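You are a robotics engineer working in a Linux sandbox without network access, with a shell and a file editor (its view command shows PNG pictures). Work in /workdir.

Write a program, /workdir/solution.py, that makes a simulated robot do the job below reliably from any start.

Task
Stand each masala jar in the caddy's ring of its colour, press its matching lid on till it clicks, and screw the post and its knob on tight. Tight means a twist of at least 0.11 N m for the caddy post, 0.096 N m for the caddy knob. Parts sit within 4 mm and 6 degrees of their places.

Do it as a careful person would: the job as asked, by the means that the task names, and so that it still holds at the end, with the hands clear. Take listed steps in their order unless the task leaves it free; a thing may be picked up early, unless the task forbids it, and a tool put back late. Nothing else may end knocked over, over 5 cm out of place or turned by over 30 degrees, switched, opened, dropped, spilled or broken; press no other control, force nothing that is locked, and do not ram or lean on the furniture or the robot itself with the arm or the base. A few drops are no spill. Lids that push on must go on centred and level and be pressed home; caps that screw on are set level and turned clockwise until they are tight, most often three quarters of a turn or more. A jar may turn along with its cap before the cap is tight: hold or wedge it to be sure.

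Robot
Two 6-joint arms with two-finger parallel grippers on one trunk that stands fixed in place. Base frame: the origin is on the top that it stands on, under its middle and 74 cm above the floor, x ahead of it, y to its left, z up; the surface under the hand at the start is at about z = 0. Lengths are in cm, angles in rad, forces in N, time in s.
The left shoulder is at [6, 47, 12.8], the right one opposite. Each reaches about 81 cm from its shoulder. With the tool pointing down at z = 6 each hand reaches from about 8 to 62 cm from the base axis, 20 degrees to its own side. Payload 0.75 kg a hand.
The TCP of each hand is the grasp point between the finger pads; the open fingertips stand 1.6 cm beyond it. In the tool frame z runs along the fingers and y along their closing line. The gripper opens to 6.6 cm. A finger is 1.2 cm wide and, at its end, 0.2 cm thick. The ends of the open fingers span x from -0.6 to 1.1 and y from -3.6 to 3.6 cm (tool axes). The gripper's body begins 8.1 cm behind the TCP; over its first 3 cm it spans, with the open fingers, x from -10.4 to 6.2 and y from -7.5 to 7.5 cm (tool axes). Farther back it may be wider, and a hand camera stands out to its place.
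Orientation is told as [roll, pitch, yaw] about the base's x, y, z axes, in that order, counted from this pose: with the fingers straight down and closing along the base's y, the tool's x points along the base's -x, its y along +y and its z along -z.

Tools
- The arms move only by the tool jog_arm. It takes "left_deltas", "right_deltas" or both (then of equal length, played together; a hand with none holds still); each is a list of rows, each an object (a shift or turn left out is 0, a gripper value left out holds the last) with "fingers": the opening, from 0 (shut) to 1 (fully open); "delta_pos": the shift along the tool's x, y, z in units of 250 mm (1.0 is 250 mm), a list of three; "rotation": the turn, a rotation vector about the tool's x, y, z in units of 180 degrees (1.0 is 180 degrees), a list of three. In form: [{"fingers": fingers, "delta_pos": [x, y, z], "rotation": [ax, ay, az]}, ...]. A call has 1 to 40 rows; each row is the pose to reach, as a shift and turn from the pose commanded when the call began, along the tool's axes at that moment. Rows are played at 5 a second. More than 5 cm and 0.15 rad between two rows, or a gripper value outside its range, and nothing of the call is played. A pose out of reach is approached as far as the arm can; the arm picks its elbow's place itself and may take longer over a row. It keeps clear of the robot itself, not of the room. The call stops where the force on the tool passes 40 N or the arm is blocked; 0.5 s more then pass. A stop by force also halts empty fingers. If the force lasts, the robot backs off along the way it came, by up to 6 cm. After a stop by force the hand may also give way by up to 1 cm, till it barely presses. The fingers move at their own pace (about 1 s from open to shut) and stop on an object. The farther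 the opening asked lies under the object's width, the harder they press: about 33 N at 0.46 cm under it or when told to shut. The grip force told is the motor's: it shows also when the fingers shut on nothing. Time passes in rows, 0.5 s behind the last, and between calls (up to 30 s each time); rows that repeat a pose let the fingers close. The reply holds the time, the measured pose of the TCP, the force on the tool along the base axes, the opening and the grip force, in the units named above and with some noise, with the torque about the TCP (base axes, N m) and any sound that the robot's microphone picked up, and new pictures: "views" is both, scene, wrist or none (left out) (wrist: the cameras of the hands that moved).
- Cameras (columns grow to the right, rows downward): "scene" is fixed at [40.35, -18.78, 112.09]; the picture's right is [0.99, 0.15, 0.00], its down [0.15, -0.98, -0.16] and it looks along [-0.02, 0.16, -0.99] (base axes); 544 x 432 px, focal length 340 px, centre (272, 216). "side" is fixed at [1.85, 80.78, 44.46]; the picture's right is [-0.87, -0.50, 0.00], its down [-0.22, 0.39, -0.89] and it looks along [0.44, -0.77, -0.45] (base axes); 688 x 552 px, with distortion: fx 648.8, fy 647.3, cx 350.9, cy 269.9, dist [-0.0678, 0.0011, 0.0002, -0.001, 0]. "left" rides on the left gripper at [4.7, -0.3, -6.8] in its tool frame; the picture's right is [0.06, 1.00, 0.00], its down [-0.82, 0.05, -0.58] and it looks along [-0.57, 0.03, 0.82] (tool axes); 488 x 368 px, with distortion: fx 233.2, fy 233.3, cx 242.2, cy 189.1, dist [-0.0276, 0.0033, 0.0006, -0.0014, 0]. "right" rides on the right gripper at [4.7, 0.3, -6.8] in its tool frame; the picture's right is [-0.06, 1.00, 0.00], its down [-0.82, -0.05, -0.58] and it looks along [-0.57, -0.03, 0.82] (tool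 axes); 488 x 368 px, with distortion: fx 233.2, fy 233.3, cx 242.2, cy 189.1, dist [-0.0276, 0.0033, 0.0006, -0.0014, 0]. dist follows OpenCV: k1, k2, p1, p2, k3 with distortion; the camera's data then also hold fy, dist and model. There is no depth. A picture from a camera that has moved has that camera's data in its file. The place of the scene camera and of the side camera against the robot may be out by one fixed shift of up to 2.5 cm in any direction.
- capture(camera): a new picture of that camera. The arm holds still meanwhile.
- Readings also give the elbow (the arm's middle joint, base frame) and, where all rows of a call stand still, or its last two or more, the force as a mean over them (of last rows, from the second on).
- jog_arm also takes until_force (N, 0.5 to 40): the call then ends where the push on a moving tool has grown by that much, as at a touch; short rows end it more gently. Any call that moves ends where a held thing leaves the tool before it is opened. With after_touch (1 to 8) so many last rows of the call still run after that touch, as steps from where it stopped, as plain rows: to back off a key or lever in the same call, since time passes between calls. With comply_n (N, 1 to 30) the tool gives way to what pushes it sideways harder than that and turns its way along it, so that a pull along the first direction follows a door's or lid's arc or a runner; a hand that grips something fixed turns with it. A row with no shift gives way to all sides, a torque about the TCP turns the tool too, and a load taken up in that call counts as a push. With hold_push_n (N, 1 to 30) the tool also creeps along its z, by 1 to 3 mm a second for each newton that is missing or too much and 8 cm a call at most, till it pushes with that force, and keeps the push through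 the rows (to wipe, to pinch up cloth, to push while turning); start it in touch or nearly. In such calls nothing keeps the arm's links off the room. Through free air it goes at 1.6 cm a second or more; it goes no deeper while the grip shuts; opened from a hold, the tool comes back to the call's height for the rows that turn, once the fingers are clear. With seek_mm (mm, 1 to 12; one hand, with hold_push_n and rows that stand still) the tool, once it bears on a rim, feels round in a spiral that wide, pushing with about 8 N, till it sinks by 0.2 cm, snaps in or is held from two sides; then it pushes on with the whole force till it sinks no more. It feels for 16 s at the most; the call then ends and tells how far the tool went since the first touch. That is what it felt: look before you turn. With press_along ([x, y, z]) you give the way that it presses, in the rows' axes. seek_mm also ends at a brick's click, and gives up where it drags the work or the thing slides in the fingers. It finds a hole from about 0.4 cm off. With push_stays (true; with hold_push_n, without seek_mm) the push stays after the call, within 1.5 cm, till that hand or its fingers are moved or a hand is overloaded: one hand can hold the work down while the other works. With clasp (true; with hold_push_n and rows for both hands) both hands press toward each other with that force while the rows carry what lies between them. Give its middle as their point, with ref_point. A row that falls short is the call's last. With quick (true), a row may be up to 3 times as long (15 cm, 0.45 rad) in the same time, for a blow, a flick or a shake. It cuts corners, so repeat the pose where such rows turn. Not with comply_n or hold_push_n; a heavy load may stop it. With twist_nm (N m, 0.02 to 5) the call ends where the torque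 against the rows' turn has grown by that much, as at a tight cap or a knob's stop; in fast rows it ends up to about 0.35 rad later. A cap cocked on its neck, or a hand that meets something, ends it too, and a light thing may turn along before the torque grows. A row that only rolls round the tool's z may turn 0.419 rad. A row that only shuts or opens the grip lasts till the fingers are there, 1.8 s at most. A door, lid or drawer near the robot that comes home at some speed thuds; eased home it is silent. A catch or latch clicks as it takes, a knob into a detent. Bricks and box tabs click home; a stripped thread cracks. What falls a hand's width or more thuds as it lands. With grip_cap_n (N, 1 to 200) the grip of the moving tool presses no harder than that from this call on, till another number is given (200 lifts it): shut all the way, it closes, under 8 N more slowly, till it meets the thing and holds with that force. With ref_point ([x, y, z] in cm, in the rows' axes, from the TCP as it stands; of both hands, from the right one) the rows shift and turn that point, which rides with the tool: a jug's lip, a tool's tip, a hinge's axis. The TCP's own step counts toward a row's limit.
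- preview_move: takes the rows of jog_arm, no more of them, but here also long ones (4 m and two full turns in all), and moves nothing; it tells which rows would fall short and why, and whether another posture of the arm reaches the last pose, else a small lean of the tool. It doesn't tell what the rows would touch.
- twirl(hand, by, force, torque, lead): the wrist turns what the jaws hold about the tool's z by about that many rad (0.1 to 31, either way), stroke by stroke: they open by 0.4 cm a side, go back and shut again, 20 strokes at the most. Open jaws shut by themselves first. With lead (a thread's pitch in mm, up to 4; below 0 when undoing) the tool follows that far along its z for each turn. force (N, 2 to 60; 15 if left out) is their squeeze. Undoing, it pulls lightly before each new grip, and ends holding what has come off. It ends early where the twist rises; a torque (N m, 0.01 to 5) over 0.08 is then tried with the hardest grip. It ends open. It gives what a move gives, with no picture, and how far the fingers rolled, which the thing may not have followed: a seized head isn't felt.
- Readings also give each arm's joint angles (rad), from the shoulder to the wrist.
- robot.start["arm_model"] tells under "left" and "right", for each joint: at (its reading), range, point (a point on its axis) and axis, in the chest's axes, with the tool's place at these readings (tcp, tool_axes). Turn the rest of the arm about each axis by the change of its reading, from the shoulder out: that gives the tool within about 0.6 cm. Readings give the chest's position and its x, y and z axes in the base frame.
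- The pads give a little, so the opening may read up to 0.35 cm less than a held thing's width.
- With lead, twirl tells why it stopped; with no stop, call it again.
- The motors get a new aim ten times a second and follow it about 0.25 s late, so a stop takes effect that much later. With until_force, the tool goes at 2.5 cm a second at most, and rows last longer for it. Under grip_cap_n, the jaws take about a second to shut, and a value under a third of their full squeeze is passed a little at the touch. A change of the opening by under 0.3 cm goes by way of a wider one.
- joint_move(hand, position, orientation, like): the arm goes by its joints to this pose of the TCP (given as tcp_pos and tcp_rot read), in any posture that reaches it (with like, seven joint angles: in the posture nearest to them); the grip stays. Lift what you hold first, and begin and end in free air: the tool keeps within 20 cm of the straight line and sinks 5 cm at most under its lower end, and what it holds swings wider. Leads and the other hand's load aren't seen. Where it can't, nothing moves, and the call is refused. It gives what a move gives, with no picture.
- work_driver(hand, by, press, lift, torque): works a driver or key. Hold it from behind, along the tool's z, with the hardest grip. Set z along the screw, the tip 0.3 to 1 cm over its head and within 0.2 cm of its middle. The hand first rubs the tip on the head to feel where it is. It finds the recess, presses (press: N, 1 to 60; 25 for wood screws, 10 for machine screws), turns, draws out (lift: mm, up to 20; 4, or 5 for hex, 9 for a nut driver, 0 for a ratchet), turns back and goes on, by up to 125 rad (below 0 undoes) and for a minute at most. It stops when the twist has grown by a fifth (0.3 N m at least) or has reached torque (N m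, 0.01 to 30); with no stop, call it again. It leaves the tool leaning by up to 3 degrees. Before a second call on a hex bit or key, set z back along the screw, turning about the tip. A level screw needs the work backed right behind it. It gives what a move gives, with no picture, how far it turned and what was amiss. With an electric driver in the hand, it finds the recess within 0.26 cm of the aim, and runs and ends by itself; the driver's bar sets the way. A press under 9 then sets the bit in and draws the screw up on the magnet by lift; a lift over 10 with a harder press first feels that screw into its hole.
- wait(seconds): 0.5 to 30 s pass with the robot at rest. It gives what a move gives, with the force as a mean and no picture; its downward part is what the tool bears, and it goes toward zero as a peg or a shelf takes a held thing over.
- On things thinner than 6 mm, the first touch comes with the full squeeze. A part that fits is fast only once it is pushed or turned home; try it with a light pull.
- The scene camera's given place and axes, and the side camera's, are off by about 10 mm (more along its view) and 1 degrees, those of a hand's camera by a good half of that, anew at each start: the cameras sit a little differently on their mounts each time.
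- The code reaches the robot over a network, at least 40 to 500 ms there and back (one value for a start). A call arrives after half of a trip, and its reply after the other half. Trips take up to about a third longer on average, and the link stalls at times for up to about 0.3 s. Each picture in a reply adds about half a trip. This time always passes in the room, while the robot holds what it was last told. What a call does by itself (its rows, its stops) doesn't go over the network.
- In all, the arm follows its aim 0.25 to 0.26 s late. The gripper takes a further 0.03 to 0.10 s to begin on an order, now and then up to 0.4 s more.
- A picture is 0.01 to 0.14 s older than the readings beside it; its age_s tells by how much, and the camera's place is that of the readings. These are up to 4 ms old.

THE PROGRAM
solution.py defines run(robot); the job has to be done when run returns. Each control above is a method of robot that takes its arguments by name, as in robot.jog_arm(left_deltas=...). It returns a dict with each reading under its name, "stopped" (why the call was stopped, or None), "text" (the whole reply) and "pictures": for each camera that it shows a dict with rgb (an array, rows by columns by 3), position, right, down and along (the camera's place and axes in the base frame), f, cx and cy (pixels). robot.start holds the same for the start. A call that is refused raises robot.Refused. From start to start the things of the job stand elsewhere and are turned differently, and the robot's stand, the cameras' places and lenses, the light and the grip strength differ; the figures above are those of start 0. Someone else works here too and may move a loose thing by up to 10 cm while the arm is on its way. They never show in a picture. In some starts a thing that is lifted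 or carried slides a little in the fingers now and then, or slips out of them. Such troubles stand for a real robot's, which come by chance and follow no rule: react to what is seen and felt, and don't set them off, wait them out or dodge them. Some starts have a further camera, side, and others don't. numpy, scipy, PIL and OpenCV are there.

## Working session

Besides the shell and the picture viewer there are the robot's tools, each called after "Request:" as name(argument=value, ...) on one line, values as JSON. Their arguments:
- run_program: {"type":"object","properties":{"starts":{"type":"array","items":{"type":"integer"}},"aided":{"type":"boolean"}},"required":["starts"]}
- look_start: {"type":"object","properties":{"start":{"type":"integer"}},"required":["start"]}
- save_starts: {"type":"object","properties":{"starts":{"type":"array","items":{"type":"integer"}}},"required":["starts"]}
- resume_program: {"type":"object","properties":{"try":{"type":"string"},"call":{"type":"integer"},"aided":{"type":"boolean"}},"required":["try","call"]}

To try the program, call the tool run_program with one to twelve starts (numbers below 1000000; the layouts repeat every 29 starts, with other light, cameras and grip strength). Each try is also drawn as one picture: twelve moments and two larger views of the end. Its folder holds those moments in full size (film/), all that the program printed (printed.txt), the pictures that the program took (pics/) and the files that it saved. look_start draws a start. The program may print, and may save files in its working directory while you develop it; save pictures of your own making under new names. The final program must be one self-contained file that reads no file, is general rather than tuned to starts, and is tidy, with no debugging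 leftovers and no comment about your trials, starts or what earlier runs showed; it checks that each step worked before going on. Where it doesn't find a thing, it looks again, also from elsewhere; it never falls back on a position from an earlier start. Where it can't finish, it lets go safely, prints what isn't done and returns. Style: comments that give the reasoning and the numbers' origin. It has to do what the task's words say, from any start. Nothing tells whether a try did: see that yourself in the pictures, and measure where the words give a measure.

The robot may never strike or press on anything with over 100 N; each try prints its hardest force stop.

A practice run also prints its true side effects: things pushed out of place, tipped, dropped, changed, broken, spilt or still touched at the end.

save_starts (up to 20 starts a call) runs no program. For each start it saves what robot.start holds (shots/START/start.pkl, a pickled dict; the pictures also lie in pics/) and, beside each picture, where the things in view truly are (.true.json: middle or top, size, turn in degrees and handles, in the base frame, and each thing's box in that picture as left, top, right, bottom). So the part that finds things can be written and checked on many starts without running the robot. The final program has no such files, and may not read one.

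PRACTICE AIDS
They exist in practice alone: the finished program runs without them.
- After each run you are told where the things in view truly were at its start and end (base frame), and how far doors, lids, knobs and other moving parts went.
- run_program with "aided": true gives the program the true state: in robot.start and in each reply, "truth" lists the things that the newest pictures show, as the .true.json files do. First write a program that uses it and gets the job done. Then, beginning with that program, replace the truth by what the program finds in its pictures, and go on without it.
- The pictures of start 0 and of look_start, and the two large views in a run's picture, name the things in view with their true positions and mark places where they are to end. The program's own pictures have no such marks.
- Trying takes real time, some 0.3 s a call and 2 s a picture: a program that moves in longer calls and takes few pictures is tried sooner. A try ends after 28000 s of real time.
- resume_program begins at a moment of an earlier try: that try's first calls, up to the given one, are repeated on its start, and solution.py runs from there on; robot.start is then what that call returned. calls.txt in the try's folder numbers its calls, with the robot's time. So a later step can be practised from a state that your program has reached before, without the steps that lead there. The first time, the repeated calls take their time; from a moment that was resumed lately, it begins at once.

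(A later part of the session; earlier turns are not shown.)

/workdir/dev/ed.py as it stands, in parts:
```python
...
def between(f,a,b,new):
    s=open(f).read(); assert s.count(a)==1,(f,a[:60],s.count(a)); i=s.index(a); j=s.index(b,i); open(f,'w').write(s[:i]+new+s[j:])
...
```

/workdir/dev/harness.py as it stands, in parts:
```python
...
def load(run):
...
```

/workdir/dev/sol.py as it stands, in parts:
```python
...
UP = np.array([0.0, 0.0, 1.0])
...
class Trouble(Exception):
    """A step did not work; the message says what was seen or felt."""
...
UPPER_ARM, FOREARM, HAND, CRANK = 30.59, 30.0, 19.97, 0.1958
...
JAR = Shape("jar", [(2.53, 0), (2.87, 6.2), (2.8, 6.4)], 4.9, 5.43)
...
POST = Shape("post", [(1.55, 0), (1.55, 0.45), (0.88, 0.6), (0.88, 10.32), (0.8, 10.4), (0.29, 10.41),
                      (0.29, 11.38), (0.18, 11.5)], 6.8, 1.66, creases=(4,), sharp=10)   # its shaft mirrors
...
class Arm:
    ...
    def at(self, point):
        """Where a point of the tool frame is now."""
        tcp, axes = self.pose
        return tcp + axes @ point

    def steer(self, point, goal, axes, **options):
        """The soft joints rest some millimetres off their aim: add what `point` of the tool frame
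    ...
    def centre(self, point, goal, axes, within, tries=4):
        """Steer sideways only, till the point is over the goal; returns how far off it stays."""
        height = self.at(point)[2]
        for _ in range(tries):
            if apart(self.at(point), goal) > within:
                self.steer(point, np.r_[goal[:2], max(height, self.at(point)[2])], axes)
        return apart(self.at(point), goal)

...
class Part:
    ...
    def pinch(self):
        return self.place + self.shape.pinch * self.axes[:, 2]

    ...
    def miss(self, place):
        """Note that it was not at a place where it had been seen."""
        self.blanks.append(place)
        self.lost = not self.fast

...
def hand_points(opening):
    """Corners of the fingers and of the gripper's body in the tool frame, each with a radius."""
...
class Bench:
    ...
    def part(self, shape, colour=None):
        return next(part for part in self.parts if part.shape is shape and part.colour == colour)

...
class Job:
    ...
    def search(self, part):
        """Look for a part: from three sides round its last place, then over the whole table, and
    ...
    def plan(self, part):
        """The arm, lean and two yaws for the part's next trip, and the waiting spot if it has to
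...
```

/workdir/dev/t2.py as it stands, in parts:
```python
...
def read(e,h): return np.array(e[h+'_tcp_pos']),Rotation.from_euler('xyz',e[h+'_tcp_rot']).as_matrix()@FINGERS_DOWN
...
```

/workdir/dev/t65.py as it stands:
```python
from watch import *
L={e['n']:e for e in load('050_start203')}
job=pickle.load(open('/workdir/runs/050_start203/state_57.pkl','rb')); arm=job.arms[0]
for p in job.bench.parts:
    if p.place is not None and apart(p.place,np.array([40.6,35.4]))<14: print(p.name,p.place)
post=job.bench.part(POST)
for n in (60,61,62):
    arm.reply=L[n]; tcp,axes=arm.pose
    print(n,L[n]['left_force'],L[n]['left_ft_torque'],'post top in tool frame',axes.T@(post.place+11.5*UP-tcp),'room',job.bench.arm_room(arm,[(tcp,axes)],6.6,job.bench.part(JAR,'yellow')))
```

View /tmp/m.png

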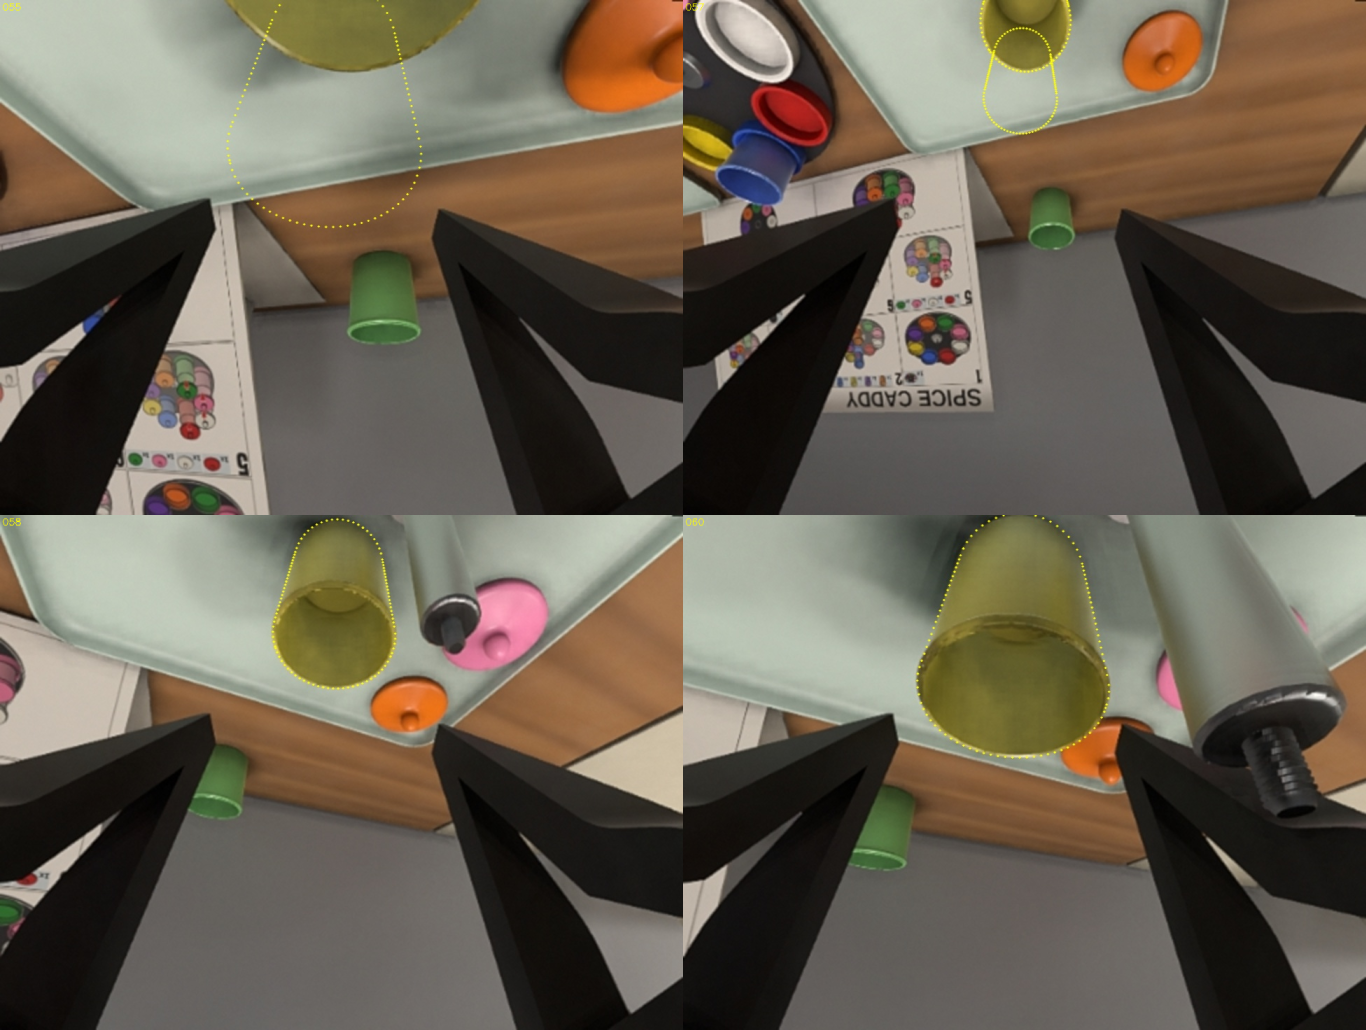

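```bash
cd /workdir; dev/e.sh <<'EOF'
between(F,'def hand_points(opening):','class Bench:','''def hand_points(opening):
    """Points on the fingers and on the gripper's body in the tool frame, each with a radius.  High
    up they lie at most 3 cm apart, so that the thin post cannot pass between them."""
    points = []
    for mirror in (-1, 1):
        # A finger widens and thickens from its tip up: the points' x, their way out from the pad, and z.
        for xs, ways, z in [((-0.3, 0.8), [0.14], 1.62), ((-0.6, 1.1), [0.75], 0.3), ((-1.1, 1.35), [1.35], -1),
                            ((-2, 2), [0, 2.4], -3.3), ((-2.7, 0, 2.7), [0, 3], -5.5)]:
            points += [(x, mirror * (opening / 2 + way), z, 0) for x in xs for way in ways]
        # The rail, the camera on the +x side and the block on the -x side.
        rail = [(x, y, -8.1) for x in (-3, 0, 3) for y in (1.4, 4.4, 7.5)] + [(0, 7.5, -11)]
        points += [(x, mirror * y, z, 0.7) for x, y, z in [
            *rail, (6.2, 1.2, -6.2), (-7, 2.5, -10), (-10.4, 2.5, -9.5), (-12, 2.5, -14)]]
    return np.array(points + [(0, 0, -HAND, 5)])


''')
sub(G,'''        arm.steer(point, part.pinch + 0.6 * UP, axes)
        arm.steer(point, part.pinch, axes)
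        if arm.at(point)[2] > part.pinch[2] + 0.2:
            arm.steer(point, part.pinch, axes)
        arm.centre(point, part.pinch, axes, 0.15, 2)
        if arm.at(point)[2] > part.pinch[2] + (2.5 if shape is POST else 0.6):   # the post's shaft is long
            part.barred.append(axes)
            raise Trouble(f"the fingers do not get down to the {part.name}")
''','''        arm.steer(point, part.pinch + 0.6 * UP, axes)
        for step in range(2):
            if arm.push < 12 and (step == 0 or arm.at(point)[2] > part.pinch[2] + 0.2):   # 12 N: it bears on something
                arm.steer(point, part.pinch, axes)
        if arm.at(point)[2] > part.pinch[2] + (2.5 if shape is POST else 0.6):   # the post's shaft is long
            part.barred.append(axes)
            raise Trouble(f"the fingers do not get down to the {part.name}")
        arm.centre(point, part.pinch, axes, 0.15, 2)
''')
EOF
sed -n '/^def hand_points/,/^class Bench/p' src/f_bench.py; awk 'length>120' dev/sol.py; cd dev; python3 t65.py; cat > t66.py <<'EOF'
from watch import *
import io
job=pickle.load(open('/workdir/runs/050_start203/state_57.pkl','rb'))
t=time.time(); r=job.plan(job.bench.part(JAR,'yellow')); print(r[0].side,r[1:],time.time()-t)
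EOF
python3 t66.py
```

```text
def hand_points(opening):
    """Points on the fingers and on the gripper's body in the tool frame, each with a radius.  High
    up they lie at most 3 cm apart, so that the thin post cannot pass between them."""
    points = []
    for mirror in (-1, 1):
        # A finger widens and thickens from its tip up: the points' x, their way out from the pad, and z.
        for xs, ways, z in [((-0.3, 0.8), [0.14], 1.62), ((-0.6, 1.1), [0.75], 0.3), ((-1.1, 1.35), [1.35], -1),
                            ((-2, 2), [0, 2.4], -3.3), ((-2.7, 0, 2.7), [0, 3], -5.5)]:
            points += [(x, mirror * (opening / 2 + way), z, 0) for x in xs for way in ways]
        # The rail, the camera on the +x side and the block on the -x side.
        rail = [(x, y, -8.1) for x in (-3, 0, 3) for y in (1.4, 4.4, 7.5)] + [(0, 7.5, -11)]
        points += [(x, mirror * y, z, 0.7) for x, y, z in [
            *rail, (6.2, 1.2, -6.2), (-7, 2.5, -10), (-10.4, 2.5, -9.5), (-12, 2.5, -14)]]
    return np.array(points + [(0, 0, -HAND, 5)])


class Bench:
white jar [28.063 37.703  0.2  ]
yellow jar [40.635 35.389  0.742]
pink lid [39.488 45.811  0.2  ]
orange lid [48.334 45.074  0.2  ]
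post [35.434 36.965  0.2  ]
60 [0.1, -0.8, 2.1] [0.01, 0.09, 0.04] post top in tool frame [ 2.622  3.454 -3.995] room [0.587]
61 [-0.5, 0.5, 19.1] [0.54, 0.94, 0.08] post top in tool frame [ 2.671  3.43  -5.235] room [0.222]
62 [0.5, -0.5, 4.9] [0.24, 0.3, 0.01] post top in tool frame [ 3.038  3.5   -5.413] room [0.239]
left (np.float64(-0.45), np.float64(-0.32345235267724626), np.float64(1.5301884113407098), None) 1.7325332164764404
```

Request:
run_program(starts=[206,207,208,209,210,211,212,213,214,215,216,217])

```text
start 206: the program ran to its end; ended at 1001 s after 514 calls; force stops 0; side effects: none; picture: runs/051_start206/film.png
truly, at the start (base frame, cm): spice caddy middle [39.6, 3.5, 1.5], turned -90.0 degrees; masala jar middle [35.7, -35.3, 3.6], turned -23.0 degrees; masala jar middle [61.1, 32.6, 3.2], turned 30.0 degrees; masala jar middle [37.8, 27.7, 3.6], turned -43.0 degrees; masala jar middle [46.9, -27.0, 3.6], turned 30.0 degrees; masala jar middle [38.9, 56.6, 3.2], turned -95.0 degrees; masala jar middle [34.3, -46.4, 3.2], turned 155.0 degrees; masala jar middle [47.9, 39.2, 3.6], turned 1.0 degrees; masala jar middle [46.9, -17.5, 3.6], turned -170.0 degrees; masala jar lid middle [26.4, 55.0, 1.5], turned 129.0 degrees; masala jar lid middle [27.3, -27.0, 1.9], turned -90.0 degrees; masala jar lid middle [14.8, -21.2, 1.5], turned 32.0 degrees; masala jar lid middle [15.0, 33.2, 1.5], turned 36.0 degrees; masala jar lid middle [44.5, -36.6, 1.9], turned 2.0 degrees; masala jar lid middle [33.2, 43.1, 1.9], turned 170.0 degrees; masala jar lid middle [17.7, 8.1, 1.5], turned 30.0 degrees
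truly, at the end (base frame, cm): spice caddy middle [39.6, 3.5, 1.5], turned -90.0 degrees; masala jar middle [48.7, 3.6, 4.4], turned -4.0 degrees; masala jar middle [46.0, -2.9, 4.4], turned -39.0 degrees; masala jar middle [39.5, -5.7, 4.4], turned -39.0 degrees; masala jar middle [33.2, -3.0, 4.4], turned 12.0 degrees; masala jar middle [30.6, 3.5, 4.4], turned -172.0 degrees; masala jar middle [33.2, 10.0, 4.4], turned -147.0 degrees; masala jar middle [39.6, 12.6, 4.4], turned -33.0 degrees; masala jar middle [46.0, 9.9, 4.4], turned -83.0 degrees; masala jar lid middle [48.7, 3.6, 8.6], turned 63.0 degrees; masala jar lid middle [46.0, -2.9, 8.6], turned -87.0 degrees; masala jar lid middle [39.5, -5.7, 8.6], turned 14.0 degrees; masala jar lid middle [33.2, -3.0, 8.6], turned -108.0 degrees; masala jar lid middle [30.6, 3.5, 8.6], turned 51.0 degrees; masala jar lid middle [33.2, 10.0, 8.6], turned 124.0 degrees; masala jar lid middle [39.6, 12.6, 8.6], turned 59.0 degrees
Done: jars, lids, post and knob are in place.

start 207: the program ran to its end; ended at 1063 s after 538 calls; force stops 0; side effects: none; picture: runs/051_start207/film.png
truly, at the start (base frame, cm): spice caddy middle [38.1, 3.9, 1.5], turned -88.0 degrees; masala jar middle [31.2, -18.9, 3.6], turned -179.0 degrees; masala jar middle [44.5, 45.8, 3.6], turned -111.0 degrees; masala jar middle [32.2, 36.6, 3.6], turned -18.0 degrees; masala jar middle [44.5, -29.7, 3.6], turned 89.0 degrees; masala jar middle [32.1, 56.2, 3.2], turned -88.0 degrees; masala jar middle [44.6, -49.0, 3.2], turned -125.0 degrees; masala jar middle [30.9, 27.2, 3.6], turned 142.0 degrees; masala jar middle [42.1, -17.1, 3.6], turned -170.0 degrees; masala jar lid middle [21.5, 39.2, 1.9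], turned -10.0 degrees; masala jar lid middle [23.7, -33.5, 1.9], turned -105.0 degrees; masala jar lid middle [13.3, -31.5, 1.5], turned 67.0 degrees; masala jar lid middle [33.6, 46.0, 1.9], turned -98.0 degrees; masala jar lid middle [32.3, -26.7, 1.9], turned -90.0 degrees; masala jar lid middle [23.9, 47.4, 1.9], turned -98.0 degrees; masala jar lid middle [22.5, -17.3, 1.9], turned -90.0 degrees
truly, at the end (base frame, cm): spice caddy middle [38.1, 3.9, 1.5], turned -89.0 degrees; masala jar middle [47.1, 4.1, 4.4], turned -178.0 degrees; masala jar middle [44.7, -2.5, 4.4], turned 169.0 degrees; masala jar middle [38.3, -5.3, 4.4], turned -15.0 degrees; masala jar middle [31.9, -2.7, 4.4], turned 73.0 degrees; masala jar middle [28.9, 3.6, 4.4], turned -169.0 degrees; masala jar middle [31.6, 10.1, 4.4], turned -58.0 degrees; masala jar middle [38.0, 13.0, 4.4], turned 133.0 degrees; masala jar middle [44.4, 10.6, 4.4], turned -98.0 degrees; masala jar lid middle [47.1, 4.1, 8.6], turned -112.0 degrees; masala jar lid middle [44.7, -2.5, 8.6], turned -154.0 degrees; masala jar lid middle [38.3, -5.3, 8.6], turned -27.0 degrees; masala jar lid middle [31.9, -2.7, 8.6], turned -160.0 degrees; masala jar lid middle [28.9, 3.6, 8.6], turned -62.0 degrees; masala jar lid middle [31.6, 10.1, 8.6], turned 165.0 degrees; masala jar lid middle [38.0, 13.0, 8.6], turned -44.0 degrees
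Done: jars, lids, post and knob are in place.

start 208: the program ran to its end; ended at 1205 s after 531 calls; force stops 0; side effects: none; picture: runs/051_start208/film.png
truly, at the start (base frame, cm): spice caddy middle [39.6, -1.5, 1.5], turned -90.0 degrees; masala jar middle [41.8, -55.5, 3.2], turned 155.0 degrees; masala jar middle [66.0, 29.4, 3.2], turned -35.0 degrees; masala jar middle [40.6, 35.7, 3.6], turned -81.0 degrees; masala jar middle [27.9, -51.4, 3.2], turned -161.0 degrees; masala jar middle [39.0, 49.0, 3.2], turned -73.0 degrees; masala jar middle [37.1, -41.5, 3.6], turned 110.0 degrees; masala jar middle [37.1, 19.5, 3.6], turned 150.0 degrees; masala jar middle [60.2, -31.7, 3.2], turned 63.0 degrees; masala jar lid middle [27.3, 29.0, 1.9], turned -90.0 degrees; masala jar lid middle [27.3, -32.0, 1.9], turned -90.0 degrees; masala jar lid middle [27.3, -41.5, 1.9], turned -90.0 degrees; masala jar lid middle [47.0, 22.4, 1.9], turned 55.0 degrees; masala jar lid middle [44.3, -24.3, 1.9], turned -80.0 degrees; masala jar lid middle [26.6, 40.3, 1.9], turned 160.0 degrees; masala jar lid middle [18.1, -4.5, 1.5], turned -179.0 degrees
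truly, at the end (base frame, cm): spice caddy middle [38.0, -3.0, 1.5], turned -94.0 degrees; masala jar middle [47.2, -3.6, 4.4], turned -129.0 degrees; masala jar middle [44.0, -9.9, 4.4], turned -106.0 degrees; masala jar middle [37.5, -12.1, 4.4], turned -177.0 degrees; masala jar middle [31.1, -9.0, 4.4], turned -28.0 degrees; masala jar middle [29.1, -2.4, 4.4], turned -144.0 degrees; masala jar middle [32.1, 4.0, 4.4], turned 149.0 degrees; masala jar middle [38.7, 5.9, 4.4], turned 137.0 degrees; masala jar middle [44.9, 2.8, 4.4], turned 178.0 degrees; masala jar lid middle [47.2, -3.6, 8.6], turned -102.0 degrees; masala jar lid middle [44.0, -9.9, 8.6], turned -77.0 degrees; masala jar lid middle [37.5, -12.1, 8.6], turned -63.0 degrees; masala jar lid middle [31.1, -9.0, 8.6], turned 12.0 degrees; masala jar lid middle [29.1, -2.4, 8.6], turned -53.0 degrees; masala jar lid middle [32.1, 4.0, 8.6], turned 118.0 degrees; masala jar lid middle [38.7, 5.9, 8.6], turned -158.0 degrees
Done: jars, lids, post and knob are in place.

start 209: the program ran to its end; ended at 1006 s after 528 calls; force stops 0; side effects: none; picture: runs/051_start209/film.png
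truly, at the start (base frame, cm): spice caddy middle [38.3, 3.8, 1.5], turned -92.0 degrees; masala jar middle [47.3, -32.7, 3.6], turned 17.0 degrees; masala jar middle [16.8, 13.1, 3.2], turned 76.0 degrees; masala jar middle [64.2, 45.7, 3.2], turned 49.0 degrees; masala jar middle [64.3, -23.9, 3.2], turned 175.0 degrees; masala jar middle [22.8, 52.2, 3.2], turned 23.0 degrees; masala jar middle [12.4, -27.3, 3.2], turned -119.0 degrees; masala jar middle [58.2, 31.2, 3.2], turned -75.0 degrees; masala jar middle [46.9, -17.5, 3.6], turned -170.0 degrees; masala jar lid middle [35.8, 27.2, 1.9], turned -25.0 degrees; masala jar lid middle [28.7, -33.4, 1.9], turned 157.0 degrees; masala jar lid middle [38.6, -49.7, 1.5], turned 75.0 degrees; masala jar lid middle [43.0, 43.8, 1.9], turned 128.0 degrees; masala jar lid middle [38.3, -32.3, 1.9], turned -5.0 degrees; masala jar lid middle [27.3, 43.5, 1.9], turned -90.0 degrees; masala jar lid middle [27.3, -17.5, 1.9], turned -90.0 degrees
truly, at the end (base frame, cm): spice caddy middle [38.1, 3.7, 1.5], turned -92.0 degrees; masala jar middle [47.3, 3.5, 4.4], turned 49.0 degrees; masala jar middle [44.4, -2.8, 4.4], turned 46.0 degrees; masala jar middle [37.9, -5.3, 4.4], turned 22.0 degrees; masala jar middle [31.6, -2.5, 4.4], turned 75.0 degrees; masala jar middle [29.0, 4.1, 4.4], turned -57.0 degrees; masala jar middle [31.8, 10.3, 4.4], turned 137.0 degrees; masala jar middle [38.5, 12.8, 4.4], turned -35.0 degrees; masala jar middle [44.7, 9.9, 4.4], turned -92.0 degrees; masala jar lid middle [47.3, 3.5, 8.6], turned -39.0 degrees; masala jar lid middle [44.4, -2.8, 8.6], turned 177.0 degrees; masala jar lid middle [37.9, -5.3, 8.6], turned 73.0 degrees; masala jar lid middle [31.6, -2.5, 8.6],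 turned 74.0 degrees; masala jar lid middle [29.0, 4.1, 8.6], turned 36.0 degrees; masala jar lid middle [31.8, 10.3, 8.6], turned -131.0 degrees; masala jar lid middle [38.5, 12.8, 8.6], turned -35.0 degrees
Done: jars, lids, post and knob are in place.

start 210: the program ran to its end; ended at 1337 s after 578 calls; force stops 0; side effects: none; picture: runs/051_start210/film.png
truly, at the start (base frame, cm): spice caddy middle [39.6, -6.5, 1.5], turned -90.0 degrees; masala jar middle [34.9, -26.9, 3.6], turned -91.0 degrees; masala jar middle [44.2, 44.2, 3.2], turned -94.0 degrees; masala jar middle [35.7, 22.6, 3.6], turned -10.0 degrees; masala jar middle [44.6, -59.6, 3.2], turned -56.0 degrees; masala jar middle [44.5, 26.2, 3.6], turned -179.0 degrees; masala jar middle [20.7, -54.6, 3.2], turned -73.0 degrees; masala jar middle [35.7, 13.1, 3.6], turned 150.0 degrees; masala jar middle [44.0, -29.9, 3.6], turned 42.0 degrees; masala jar lid middle [24.2, 29.6, 1.9], turned 117.0 degrees; masala jar lid middle [24.9, -36.2, 1.9], turned -91.0 degrees; masala jar lid middle [32.0, -45.1, 1.9], turned -23.0 degrees; masala jar lid middle [35.7, 32.1, 1.9], turned -90.0 degrees; masala jar lid middle [34.7, -36.4, 1.9], turned -91.0 degrees; masala jar lid middle [29.7, 45.0, 1.5], turned 161.0 degrees; masala jar lid middle [60.5, -33.1, 1.5], turned -169.0 degrees
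truly, at the end (base frame, cm): spice caddy middle [39.5, -6.6, 1.5], turned -90.0 degrees; masala jar middle [48.6, -6.5, 4.4], turned -52.0 degrees; masala jar middle [46.1, -13.1, 4.4], turned 165.0 degrees; masala jar middle [39.6, -15.7, 4.4], turned -83.0 degrees; masala jar middle [33.1, -12.8, 4.4], turned 23.0 degrees; masala jar middle [30.6, -6.6, 4.4], turned 125.0 degrees; masala jar middle [33.2, -0.1, 4.4], turned 1.0 degrees; masala jar middle [39.7, 2.6, 4.4], turned 146.0 degrees; masala jar middle [46.0, 0.0, 4.4], turned 63.0 degrees; masala jar lid middle [48.6, -6.5, 8.6], turned 50.0 degrees; masala jar lid middle [46.1, -13.1, 8.6], turned -79.0 degrees; masala jar lid middle [39.6, -15.7, 8.6], turned 14.0 degrees; masala jar lid middle [33.1, -12.8, 8.6], turned -165.0 degrees; masala jar lid middle [30.6, -6.6, 8.6], turned -52.0 degrees; masala jar lid middle [33.2, -0.1, 8.6], turned 106.0 degrees; masala jar lid middle [39.7, 2.6, 8.6], turned -166.0 degrees
Done: jars, lids, post and knob are in place.

start 211: the program ran to its end; ended at 1227 s after 544 calls; force stops 0; side effects: none; picture: runs/051_start211/film.png
truly, at the start (base frame, cm): spice caddy middle [37.1, 3.5, 1.5], turned -92.0 degrees; masala jar middle [37.1, -17.5, 3.6], turned -90.0 degrees; masala jar middle [46.9, 24.5, 3.6], turned -50.0 degrees; masala jar middle [13.6, 28.4, 3.2], turned 63.0 degrees; masala jar middle [48.8, -27.3, 3.6], turned 123.0 degrees; masala jar middle [42.7, 54.1, 3.2], turned 113.0 degrees; masala jar middle [56.5, -41.4, 3.2], turned 58.0 degrees; masala jar middle [37.3, 43.3, 3.6], turned 172.0 degrees; masala jar middle [46.9, -17.5, 3.6], turned -170.0 degrees; masala jar lid middle [27.2, 29.4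, 1.9], turned -31.0 degrees; masala jar lid middle [7.2, -29.2, 1.5], turned 118.0 degrees; masala jar lid middle [27.3, -36.5, 1.9], turned -90.0 degrees; masala jar lid middle [32.4, 52.5, 1.5], turned 7.0 degrees; masala jar lid middle [37.0, -36.3, 1.9], turned -134.0 degrees; masala jar lid middle [27.3, 43.5, 1.9], turned -90.0 degrees; masala jar lid middle [27.9, -20.4, 1.9], turned 1.0 degrees
truly, at the end (base frame, cm): spice caddy middle [37.0, 3.6, 1.5], turned -92.0 degrees; masala jar middle [46.2, 3.2, 4.4], turned -81.0 degrees; masala jar middle [43.2, -3.1, 4.4], turned -104.0 degrees; masala jar middle [36.8, -5.6, 4.4], turned 96.0 degrees; masala jar middle [30.4, -2.7, 4.4], turned 109.0 degrees; masala jar middle [28.0, 3.9, 4.4], turned 39.0 degrees; masala jar middle [30.8, 10.3, 4.4], turned 121.0 degrees; masala jar middle [37.4, 12.7, 4.4], turned 129.0 degrees; masala jar middle [43.8, 9.8, 4.4], turned -98.0 degrees; masala jar lid middle [46.2, 3.2, 8.6], turned -39.0 degrees; masala jar lid middle [43.2, -3.1, 8.6], turned -37.0 degrees; masala jar lid middle [36.8, -5.6, 8.6], turned -60.0 degrees; masala jar lid middle [30.4, -2.7, 8.6], turned -67.0 degrees; masala jar lid middle [28.0, 3.9, 8.6], turned -86.0 degrees; masala jar lid middle [30.8, 10.3, 8.6], turned -132.0 degrees; masala jar lid middle [37.4, 12.7, 8.6], turned 61.0 degrees
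Trying again: the knob did not find its stud.
Done: jars, lids, post and knob are in place.

start 212: the program ran to its end; ended at 1192 s after 541 calls; force stops 0; side effects: none; picture: runs/051_start212/film.png
truly, at the start (base frame, cm): spice caddy middle [39.6, 3.5, 1.5], turned -90.0 degrees; masala jar middle [42.7, -17.8, 3.6], turned 9.0 degrees; masala jar middle [38.4, 46.6, 3.6], turned -36.0 degrees; masala jar middle [39.4, 35.2, 3.6], turned 83.0 degrees; masala jar middle [47.6, -49.5, 3.2], turned -128.0 degrees; masala jar middle [58.2, 35.7, 3.2], turned 134.0 degrees; masala jar middle [18.4, -33.0, 3.2], turned -112.0 degrees; masala jar middle [34.6, 26.4, 3.6], turned 171.0 degrees; masala jar middle [62.2, -22.7, 3.2], turned 168.0 degrees; masala jar lid middle [25.9, 35.0, 1.9], turned -92.0 degrees; masala jar lid middle [27.3, -27.0, 1.9], turned -90.0 degrees; masala jar lid middle [27.3, -36.5, 1.9], turned -90.0 degrees; masala jar lid middle [24.9, 53.9, 1.5], turned -124.0 degrees; masala jar lid middle [37.4, -33.7, 1.9], turned -17.0 degrees; masala jar lid middle [26.3, 44.5, 1.9], turned -92.0 degrees; masala jar lid middle [27.3, -17.5, 1.9], turned -90.0 degrees
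truly, at the end (base frame, cm): spice caddy middle [39.8, 3.7, 1.5], turned -89.0 degrees; masala jar middle [48.9, 3.9, 4.4], turned 18.0 degrees; masala jar middle [46.4, -2.6, 4.4], turned -141.0 degrees; masala jar middle [39.9, -5.4, 4.4], turned 78.0 degrees; masala jar middle [33.4, -2.9, 4.4], turned -165.0 degrees; masala jar middle [30.8, 3.6, 4.4], turned 88.0 degrees; masala jar middle [33.4, 10.0, 4.4], turned -174.0 degrees; masala jar middle [39.7, 12.7, 4.4], turned 162.0 degrees; masala jar middle [46.2, 10.2, 4.4], turned -131.0 degrees; masala jar lid middle [48.9, 3.9, 8.6], turned -107.0 degrees; masala jar lid middle [46.4, -2.6, 8.6], turned -95.0 degrees; masala jar lid middle [39.9, -5.4, 8.6], turned -61.0 degrees; masala jar lid middle [33.4, -2.9, 8.6], turned 155.0 degrees; masala jar lid middle [30.8, 3.6, 8.6], turned 27.0 degrees; masala jar lid middle [33.4, 10.0, 8.6], turned -138.0 degrees; masala jar lid middle [39.7, 12.7, 8.6], turned -34.0 degrees
Done: jars, lids, post and knob are in place.

start 213: the program ran to its end; ended at 1077 s after 547 calls; force stops 0; side effects: none; picture: runs/051_start213/film.png
truly, at the start (base frame, cm): spice caddy middle [37.4, 3.8, 1.5], turned -91.0 degrees; masala jar middle [37.1, -17.5, 3.6], turned -90.0 degrees; masala jar middle [45.6, 35.7, 3.6], turned -160.0 degrees; masala jar middle [26.7, 52.5, 3.2], turned -33.0 degrees; masala jar middle [48.3, -33.7, 3.6], turned 10.0 degrees; masala jar middle [48.8, 54.6, 3.2], turned -11.0 degrees; masala jar middle [64.2, -25.5, 3.2], turned 176.0 degrees; masala jar middle [37.1, 24.5, 3.6], turned 150.0 degrees; masala jar middle [46.9, -17.5, 3.6], turned -170.0 degrees; masala jar lid middle [25.9, 28.0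, 1.9], turned 143.0 degrees; masala jar lid middle [40.5, -48.0, 1.5], turned 132.0 degrees; masala jar lid middle [31.7, -35.9, 1.9], turned 163.0 degrees; masala jar lid middle [37.1, 43.5, 1.9], turned -90.0 degrees; masala jar lid middle [16.5, -6.5, 1.5], turned 8.0 degrees; masala jar lid middle [27.3, 43.5, 1.9], turned -90.0 degrees; masala jar lid middle [28.2, -26.0, 1.9], turned 150.0 degrees
truly, at the end (base frame, cm): spice caddy middle [37.3, 3.9, 1.5], turned -90.0 degrees; masala jar middle [46.4, 3.9, 4.4], turned -82.0 degrees; masala jar middle [43.6, -2.6, 4.4], turned 137.0 degrees; masala jar middle [37.2, -5.2, 4.4], turned -74.0 degrees; masala jar middle [30.9, -2.5, 4.4], turned 6.0 degrees; masala jar middle [28.3, 4.0, 4.4], turned -83.0 degrees; masala jar middle [30.9, 10.3, 4.4], turned -147.0 degrees; masala jar middle [37.4, 13.0, 4.4], turned 139.0 degrees; masala jar middle [43.7, 10.4, 4.4], turned -86.0 degrees; masala jar lid middle [46.4, 3.9, 8.6], turned 141.0 degrees; masala jar lid middle [43.6, -2.6, 8.6], turned -173.0 degrees; masala jar lid middle [37.2, -5.2, 8.6], turned -164.0 degrees; masala jar lid middle [30.9, -2.5, 8.6], turned -143.0 degrees; masala jar lid middle [28.3, 4.0, 8.6], turned 24.0 degrees; masala jar lid middle [30.9, 10.3, 8.6], turned -133.0 degrees; masala jar lid middle [37.4, 13.0, 8.6], turned -141.0 degrees
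Done: jars, lids, post and knob are in place.

start 214: the program ran to its end; ended at 1250 s after 577 calls; force stops 0; side effects: none; picture: runs/051_start214/film.png
truly, at the start (base frame, cm): spice caddy middle [39.6, 3.5, 1.5], turned -90.0 degrees; masala jar middle [63.3, -29.1, 3.2], turned 44.0 degrees; masala jar middle [21.8, 27.6, 3.6], turned -118.0 degrees; masala jar middle [35.4, 35.4, 3.6], turned -16.0 degrees; masala jar middle [35.9, -49.2, 3.2], turned -34.0 degrees; masala jar middle [43.6, 25.1, 3.6], turned -174.0 degrees; masala jar middle [59.3, -39.3, 3.2], turned -178.0 degrees; masala jar middle [34.4, 25.9, 3.6], turned 144.0 degrees; masala jar middle [39.8, -18.2, 3.6], turned 76.0 degrees; masala jar lid middle [25.7, 36.4, 1.9], turned -96.0 degrees; masala jar lid middle [44.7, -27.6, 1.9], turned 149.0 degrees; masala jar lid middle [10.8, -34.4, 1.5], turned -98.0 degrees; masala jar lid middle [35.8, 46.2, 1.9], turned -60.0 degrees; masala jar lid middle [31.9, -36.8, 1.9], turned 77.0 degrees; masala jar lid middle [26.7, 45.8, 1.9], turned -96.0 degrees; masala jar lid middle [19.4, -3.7, 1.5], turned 86.0 degrees
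truly, at the end (base frame, cm): spice caddy middle [39.6, 3.7, 1.5], turned -90.0 degrees; masala jar middle [48.8, 3.8, 4.4], turned 78.0 degrees; masala jar middle [46.0, -2.7, 4.4], turned 154.0 degrees; masala jar middle [39.6, -5.5, 4.4], turned -128.0 degrees; masala jar middle [33.1, -2.7, 4.4], turned 56.0 degrees; masala jar middle [30.6, 3.6, 4.4], turned 156.0 degrees; masala jar middle [33.1, 10.1, 4.4], turned -123.0 degrees; masala jar middle [39.5, 12.8, 4.4], turned 136.0 degrees; masala jar middle [46.1, 10.1, 4.4], turned 171.0 degrees; masala jar lid middle [48.8, 3.8, 8.6], turned -112.0 degrees; masala jar lid middle [46.0, -2.7, 8.6], turned 170.0 degrees; masala jar lid middle [39.6, -5.5, 8.6], turned 155.0 degrees; masala jar lid middle [33.1, -2.7, 8.6], turned -120.0 degrees; masala jar lid middle [30.6, 3.6, 8.6], turned 122.0 degrees; masala jar lid middle [33.1, 10.1, 8.6], turned -146.0 degrees; masala jar lid middle [39.5, 12.8, 8.6], turned 116.0 degrees
Done: jars, lids, post and knob are in place.

start 215: the program ran to its end; ended at 1245 s after 565 calls; force stops 0; side effects: none; picture: runs/051_start215/film.png
truly, at the start (base frame, cm): spice caddy middle [32.2, -11.5, 1.5], turned -93.0 degrees; masala jar middle [40.5, -33.4, 3.6], turned 90.0 degrees; masala jar middle [41.6, 13.3, 3.6], turned -58.0 degrees; masala jar middle [30.3, 19.9, 3.6], turned 90.0 degrees; masala jar middle [31.5, -33.1, 3.6], turned 12.0 degrees; masala jar middle [41.0, 24.4, 3.6], turned -170.0 degrees; masala jar middle [57.4, -51.9, 3.2], turned -87.0 degrees; masala jar middle [34.3, 37.3, 3.2], turned -82.0 degrees; masala jar middle [8.9, -28.4, 3.2], turned -11.0 degrees; masala jar lid middle [23.2, 10.8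, 1.9], turned 169.0 degrees; masala jar lid middle [22.3, -42.0, 1.9], turned -90.0 degrees; masala jar lid middle [16.9, -63.3, 1.5], turned 109.0 degrees; masala jar lid middle [32.1, 28.5, 1.9], turned -90.0 degrees; masala jar lid middle [37.6, -52.5, 1.9], turned 70.0 degrees; masala jar lid middle [22.3, 28.5, 1.9], turned -90.0 degrees; masala jar lid middle [22.3, -32.5, 1.9], turned -90.0 degrees
truly, at the end (base frame, cm): spice caddy middle [32.2, -11.5, 1.5], turned -93.0 degrees; masala jar middle [41.4, -11.8, 4.4], turned 143.0 degrees; masala jar middle [38.2, -18.2, 4.4], turned -132.0 degrees; masala jar middle [31.8, -20.4, 4.4], turned 29.0 degrees; masala jar middle [25.4, -17.5, 4.4], turned 105.0 degrees; masala jar middle [23.1, -11.0, 4.4], turned 127.0 degrees; masala jar middle [26.1, -4.7, 4.4], turned 23.0 degrees; masala jar middle [32.6, -2.3, 4.4], turned -123.0 degrees; masala jar middle [38.8, -5.2, 4.4], turned -55.0 degrees; masala jar lid middle [41.4, -11.8, 8.6], turned 141.0 degrees; masala jar lid middle [38.2, -18.2, 8.6], turned -65.0 degrees; masala jar lid middle [31.8, -20.4, 8.6], turned -175.0 degrees; masala jar lid middle [25.4, -17.5, 8.6], turned -158.0 degrees; masala jar lid middle [23.1, -11.0, 8.6], turned 143.0 degrees; masala jar lid middle [26.1, -4.7, 8.6], turned -108.0 degrees; masala jar lid middle [32.6, -2.3, 8.6], turned -75.0 degrees
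Trying again: the red lid did not click.
Done: jars, lids, post and knob are in place.

start 216: the program ran to its end; ended at 1105 s after 538 calls; force stops 0; side effects: none; picture: runs/051_start216/film.png
truly, at the start (base frame, cm): spice caddy middle [34.6, -1.5, 1.5], turned -90.0 degrees; masala jar middle [13.2, -3.2, 3.2], turned 114.0 degrees; masala jar middle [42.5, 23.2, 3.6], turned 1.0 degrees; masala jar middle [43.5, 36.5, 3.6], turned -87.0 degrees; masala jar middle [33.2, -28.7, 3.6], turned 140.0 degrees; masala jar middle [54.0, 43.1, 3.2], turned 44.0 degrees; masala jar middle [46.9, -53.4, 3.2], turned -133.0 degrees; masala jar middle [31.0, 26.9, 3.6], turned 63.0 degrees; masala jar middle [51.2, -39.3, 3.2], turned 8.0 degrees; masala jar lid middle [22.3, 29.0, 1.9], turned -90.0 degrees; masala jar lid middle [11.1, -34.8, 1.5], turned 99.0 degrees; masala jar lid middle [23.4, -52.3, 1.5], turned 11.0 degrees; masala jar lid middle [32.1, 38.5, 1.9], turned -90.0 degrees; masala jar lid middle [60.4, -29.7, 1.5], turned 23.0 degrees; masala jar lid middle [10.3, 33.2, 1.5], turned -127.0 degrees; masala jar lid middle [22.3, -22.5, 1.9], turned -90.0 degrees
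truly, at the end (base frame, cm): spice caddy middle [34.6, -1.5, 1.5], turned -90.0 degrees; masala jar middle [43.7, -1.5, 4.4], turned 85.0 degrees; masala jar middle [41.1, -7.8, 4.4], turned -73.0 degrees; masala jar middle [34.7, -10.6, 4.4], turned 175.0 degrees; masala jar middle [28.2, -8.0, 4.4], turned -134.0 degrees; masala jar middle [25.6, -1.6, 4.4], turned -19.0 degrees; masala jar middle [28.2, 5.0, 4.4], turned -68.0 degrees; masala jar middle [34.7, 7.7, 4.4], turned 48.0 degrees; masala jar middle [40.9, 5.0, 4.4], turned 82.0 degrees; masala jar lid middle [43.7, -1.5, 8.6], turned -92.0 degrees; masala jar lid middle [41.1, -7.8, 8.6], turned 3.0 degrees; masala jar lid middle [34.7, -10.6, 8.6], turned 69.0 degrees; masala jar lid middle [28.2, -8.0, 8.6], turned -141.0 degrees; masala jar lid middle [25.6, -1.6, 8.6], turned 171.0 degrees; masala jar lid middle [28.2, 5.0, 8.6], turned -116.0 degrees; masala jar lid middle [34.7, 7.7, 8.6], turned -83.0 degrees
Done: jars, lids, post and knob are in place.

start 217: the program ran to its end; ended at 1136 s after 553 calls; force stops 0; side effects: none; picture: runs/051_start217/film.png
truly, at the start (base frame, cm): spice caddy middle [39.6, 3.5, 1.5], turned -90.0 degrees; masala jar middle [17.0, -21.1, 3.2], turned 72.0 degrees; masala jar middle [46.9, 24.5, 3.6], turned -50.0 degrees; masala jar middle [9.8, 29.7, 3.2], turned 16.0 degrees; masala jar middle [39.6, -15.2, 3.6], turned 58.0 degrees; masala jar middle [57.0, 36.7, 3.2], turned 133.0 degrees; masala jar middle [46.6, -27.0, 3.6], turned -160.0 degrees; masala jar middle [37.1, 24.5, 3.6], turned 150.0 degrees; masala jar middle [28.0, -27.7, 3.6], turned -82.0 degrees; masala jar lid middle [27.3, 34.0, 1.9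], turned -90.0 degrees; masala jar lid middle [37.1, -36.8, 1.9], turned 0.0 degrees; masala jar lid middle [25.6, -48.2, 1.5], turned 95.0 degrees; masala jar lid middle [38.5, 39.8, 1.9], turned 148.0 degrees; masala jar lid middle [36.5, -25.0, 1.9], turned 4.0 degrees; masala jar lid middle [25.0, 43.1, 1.9], turned -130.0 degrees; masala jar lid middle [27.6, -36.8, 1.9], turned 0.0 degrees
truly, at the end (base frame, cm): spice caddy middle [39.3, 4.0, 1.5], turned -90.0 degrees; masala jar middle [48.4, 4.0, 4.4], turned 3.0 degrees; masala jar middle [45.6, -2.3, 4.4], turned -124.0 degrees; masala jar middle [39.3, -5.0, 4.4], turned -6.0 degrees; masala jar middle [32.8, -2.5, 4.4], turned 22.0 degrees; masala jar middle [30.1, 4.0, 4.4], turned 88.0 degrees; masala jar middle [32.9, 10.6, 4.4], turned -124.0 degrees; masala jar middle [39.4, 13.1, 4.4], turned 142.0 degrees; masala jar middle [45.7, 10.3, 4.4], turned -15.0 degrees; masala jar lid middle [48.4, 4.0, 8.6], turned -105.0 degrees; masala jar lid middle [45.6, -2.3, 8.6], turned 30.0 degrees; masala jar lid middle [39.3, -5.0, 8.6], turned 155.0 degrees; masala jar lid middle [32.8, -2.5, 8.6], turned 99.0 degrees; masala jar lid middle [30.1, 4.0, 8.6], turned 32.0 degrees; masala jar lid middle [32.9, 10.6, 8.6], turned -170.0 degrees; masala jar lid middle [39.4, 13.1, 8.6], turned 87.0 degrees
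Done: jars, lids, post and knob are in place.
```

```bash
cd /workdir; n=$(grep -n "TROUBLE" runs/051_start211/detail.txt | head -1 | cut -d: -f1); sed -n "$((n-22)),$((n+3))p" runs/051_start211/detail.txt | cut -c1-140; echo; n=$(grep -n "TROUBLE" runs/051_start215/detail.txt | head -1 | cut -d: -f1); sed -n "$((n-30)),$((n+5))p" runs/051_start215/detail.txt | cut -c1-140
```

```text
[428 t=926.6] plan knob
  plan left lean 0.00 yaws -1.37 -0.95 from [15.27   0.704  0.168] wait None
[429 t=933.7] pick left knob 
  [430] fit refit: d [ 0.002  0.093 -0.031] turn [-0.  0. -0.] sup 0.87 n 47
  [432] steer r 0.04 t -0.11 z -0.11 ang 0.011 F [0.9, -0.4, 1.3]
  [432] fit refit: d [-0.05  -0.021 -0.029] turn [-0.  0.  0.] sup 0.69 n 37
  [433] steer r -0.04 t 0.06 z -0.06 ang 0.013 F [0.3, -0.9, 1.9]
  [434] steer r -0.01 t 0.06 z 0.06 ang 0.013 F [0.6, -0.2, 1.5]
  width 3.66 grip 19.9
[435 t=945.8] bring_over left 
  [436] load: d [-0.022 -0.005  0.153] turn [-0. -0. -0.] foot [-0.183 -0.005  2.859] at [37.784  2.874 15.522]
  [436] fit fit_caddy: d [-0.005 -0.013  0.077] turn [0.    0.    0.123] sup 0.77 n 471
  [436] fit bring_over: d [-0.037  0.051  0.01 ] turn [-0.  0. -0.] sup 0.83 n 115
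  [438] steer r 0.05 t -0.04 z -0.36 ang 0.011 F [7.0, -10.7, 2.8]
  [438] load: d [ 0.017  0.004 -0.051] turn [ 0. -0.  0.] foot [-0.166 -0.001  2.808] at [37.074  3.58  14.284]
  [438] fit fit_caddy: d [-0.003 -0.032 -0.029] turn [ 0.     0.    -0.029] sup 0.71 n 435
  [439] steer r -0.05 t -0.03 z 0.04 ang 0.011 F [6.5, -10.0, 2.0]
[439 t=955.4] find_thread left  
  [440] steer r 0.01 t -0.01 z -0.00 ang 0.011 F [7.1, -10.6, 1.6]
  [441] steer r -0.01 t 0.01 z 0.04 ang 0.008 F [4.2, -5.8, -1.7]
  [442] steer r -0.03 t 0.01 z 0.50 ang 0.004 F [6.1, -8.7, 5.3]
  [443] load: d [ 0.069  0.006 -1.489] turn [0. 0. 0.] foot [-0.098  0.005  1.319] at [37.044  3.675 14.431]
  TROUBLE in find_thread the knob did not find its stud
  TROUBLE in trip the knob did not find its stud
[443 t=960.5] recover
[445 t=963.3] put_down left  

  seat off [-0.091 -0.004  0.   ] tilt 0.0 
[208 t=435.2] recover
[208 t=435.2] trip red lid
[208 t=435.2] plan red lid
  plan left lean 0.35 yaws -1.48 -1.02 from [ 8.852 16.87   0.2  ] wait None
[209 t=442.6] pick left red lid 
  [210] fit refit: d [ 0.01   0.012 -0.165] turn [0. 0. 0.] sup 0.84 n 84
  [212] steer r 0.08 t 0.06 z -0.01 ang 0.008 F [-0.1, 0.3, 3.0]
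  [212] fit refit: d [0.003 0.01  0.044] turn [-0.  0. -0.] sup 0.85 n 81
  [213] steer r 0.09 t 0.02 z 0.07 ang 0.007 F [1.0, 0.3, 2.7]
  [214] steer r 0.06 t -0.03 z -0.07 ang 0.007 F [1.8, -0.5, 2.2]
  width 1.37 grip 23.8
[215 t=453.6] bring_over left 
  [216] load: d [-0.001 -0.005  0.054] turn [-0.051 -0.517  0.   ] foot [ 0.906 -0.005  2.989] at [44.91   0.23  12.293]
  [216] fit fit_caddy: d [0.02  0.075 0.045] turn [-0.     0.     0.546] sup 0.67 n 159
  [216] fit bring_over: d [0.004 0.062 0.032] turn [ 0. -0. -0.] sup 0.93 n 67
  [218] steer r -0.02 t -0.09 z -0.25 ang 0.004 F [3.2, -3.9, 1.9]
  [218] load: d [-0.001  0.    -0.002] turn [-0.002 -0.028  0.   ] foot [ 0.905 -0.004  2.987] at [38.683 -5.878  8.49 ]
  [218] fit fit_caddy: d [0.036 0.002 0.072] turn [ 0.     0.    -0.745] sup 0.59 n 150
  [219] steer r -0.04 t 0.01 z 0.40 ang 0.006 F [-1.2, 1.5, 0.9]
[219 t=463.3] press_lid left  
  [220] steer r 0.11 t 0.04 z 0.32 ang 0.012 F [0.7, -0.3, 1.9]
  [221] steer r 0.25 t 0.06 z 0.34 ang 0.022 F [2.5, -4.1, 11.7]
  [222] steer r 0.18 t 0.01 z 0.49 ang 0.018 F [-3.6, 3.8, 6.2]
  [223] steer r 0.16 t -0.01 z 0.48 ang 0.017 F [-2.1, 2.8, 9.8]
  [224] steer r 0.15 t 0.01 z 0.48 ang 0.014 F [-0.2, 0.8, 12.5]
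  [225] steer r 0.19 t 0.05 z 0.46 ang 0.023 F [0.0, -0.9, 17.4]
  [226] steer r 0.16 t 0.01 z 0.50 ang 0.020 F [-2.2, 4.6, 16.5]
  [227] steer r 0.14 t -0.04 z 0.48 ang 0.014 F [-3.6, 3.5, 17.6]
  [228] steer r 0.23 t 0.02 z 0.43 ang 0.016 F [3.5, -3.9, 28.2]
  TROUBLE in press_lid the red lid did not click
  TROUBLE in trip the red lid did not click
[228 t=472.7] recover
[230 t=475.3] put_down left  
  [231] load: d [ 0.043 -0.044 -0.018] turn [ 1.353  2.168 -0.   ] foot [ 0.948 -0.048  2.969] at [14.031 -0.075  3.521]
  [232] steer r 0.09 t 0.30 z 0.07 ang 0.009 F [-0.2, -0.3, 1.9]
```

```bash
cd /workdir; cat > dev/sumup.py <<'EOF'
"""one line for each run: peak twists of post and knob, worst seat miss, troubles"""
import sys,re,glob,numpy as np
for d in sorted(x for a in sys.argv[1:] for x in glob.glob('/workdir/runs/%s*'%a)):
    T=open(d+'/detail.txt').read().split('\n'); tw={'post':[],'knob':[]}; part=None; miss=[]; spiral={'post':0,'knob':0}
    for l in T:
        m=re.search(r'\] trip (.*)',l)
        if m: part=m[1]
        m=re.search(r'roll \S+ of 0.03 tw (\S+)',l)
        if m: tw[part].append(float(m[1]))
        if re.search(r'roll \S+ of -?0.50 ',l): spiral[part]+=1
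        m=re.search(r'seat off \[(.*?)\]',l)
        if m: miss.append((round(float(np.hypot(*map(float,m[1].split()[:2]))),2),part))
    print(d[-12:],'post max %.2f last %.2f | knob max %.2f last %.2f'%(max(tw['post']),tw['post'][-1],max(tw['knob']),tw['knob'][-1]),'spiral',*spiral.values(),'worst seat',*max(miss),'troubles',sum('TROUBLE in trip' in l for l in T))
EOF
python3 dev/sumup.py 050 051
```

```text
050_start129 post max 0.17 last 0.01 | knob max 0.35 last 0.35 spiral 0 1 worst seat 0.26 orange lid troubles 0
050_start130 post max 0.28 last 0.28 | knob max 0.33 last 0.33 spiral 0 0 worst seat 0.36 orange jar troubles 0
050_start200 post max 0.21 last 0.09 | knob max 0.32 last 0.32 spiral 0 0 worst seat 0.17 orange lid troubles 0
050_start201 post max 0.29 last 0.29 | knob max 0.28 last 0.28 spiral 0 0 worst seat 0.19 orange lid troubles 0
050_start202 post max 0.26 last 0.26 | knob max 0.29 last 0.29 spiral 0 0 worst seat 0.23 purple lid troubles 0
050_start203 post max 0.27 last 0.27 | knob max 0.51 last 0.51 spiral 0 0 worst seat 0.29 yellow lid troubles 1
050_start204 post max 0.23 last 0.11 | knob max 0.49 last 0.49 spiral 0 0 worst seat 0.15 knob troubles 0
050_start205 post max 0.19 last 0.11 | knob max 0.41 last 0.41 spiral 0 0 worst seat 0.22 yellow lid troubles 1
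051_start206 post max 0.23 last 0.19 | knob max 0.25 last 0.25 spiral 0 0 worst seat 0.19 blue lid troubles 0
051_start207 post max 0.24 last 0.02 | knob max 0.39 last 0.39 spiral 0 0 worst seat 0.17 red jar troubles 0
051_start208 post max 0.27 last 0.27 | knob max 0.40 last 0.40 spiral 0 0 worst seat 0.16 blue lid troubles 0
051_start209 post max 0.28 last 0.28 | knob max 0.39 last 0.39 spiral 0 0 worst seat 0.14 pink jar troubles 0
051_start210 post max 0.17 last 0.16 | knob max 0.26 last 0.26 spiral 0 0 worst seat 0.15 blue lid troubles 0
051_start211 post max 0.19 last 0.16 | knob max 0.35 last 0.35 spiral 1 0 worst seat 0.17 knob troubles 1
051_start212 post max 0.30 last 0.30 | knob max 0.28 last 0.28 spiral 0 0 worst seat 0.11 yellow lid troubles 0
051_start213 post max 0.25 last 0.25 | knob max 0.24 last 0.24 spiral 0 0 worst seat 0.21 green lid troubles 0
051_start214 post max 0.20 last 0.14 | knob max 0.38 last 0.38 spiral 0 0 worst seat 0.26 yellow jar troubles 0
051_start215 post max 0.20 last 0.04 | knob max 0.29 last 0.29 spiral 0 0 worst seat 0.18 red lid troubles 1
051_start216 post max 0.16 last 0.04 | knob max 0.29 last 0.29 spiral 1 0 worst seat 0.32 orange jar troubles 0
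051_start217 post max 0.24 last 0.24 | knob max 0.26 last 0.26 spiral 0 1 worst seat 0.18 knob troubles 0
```

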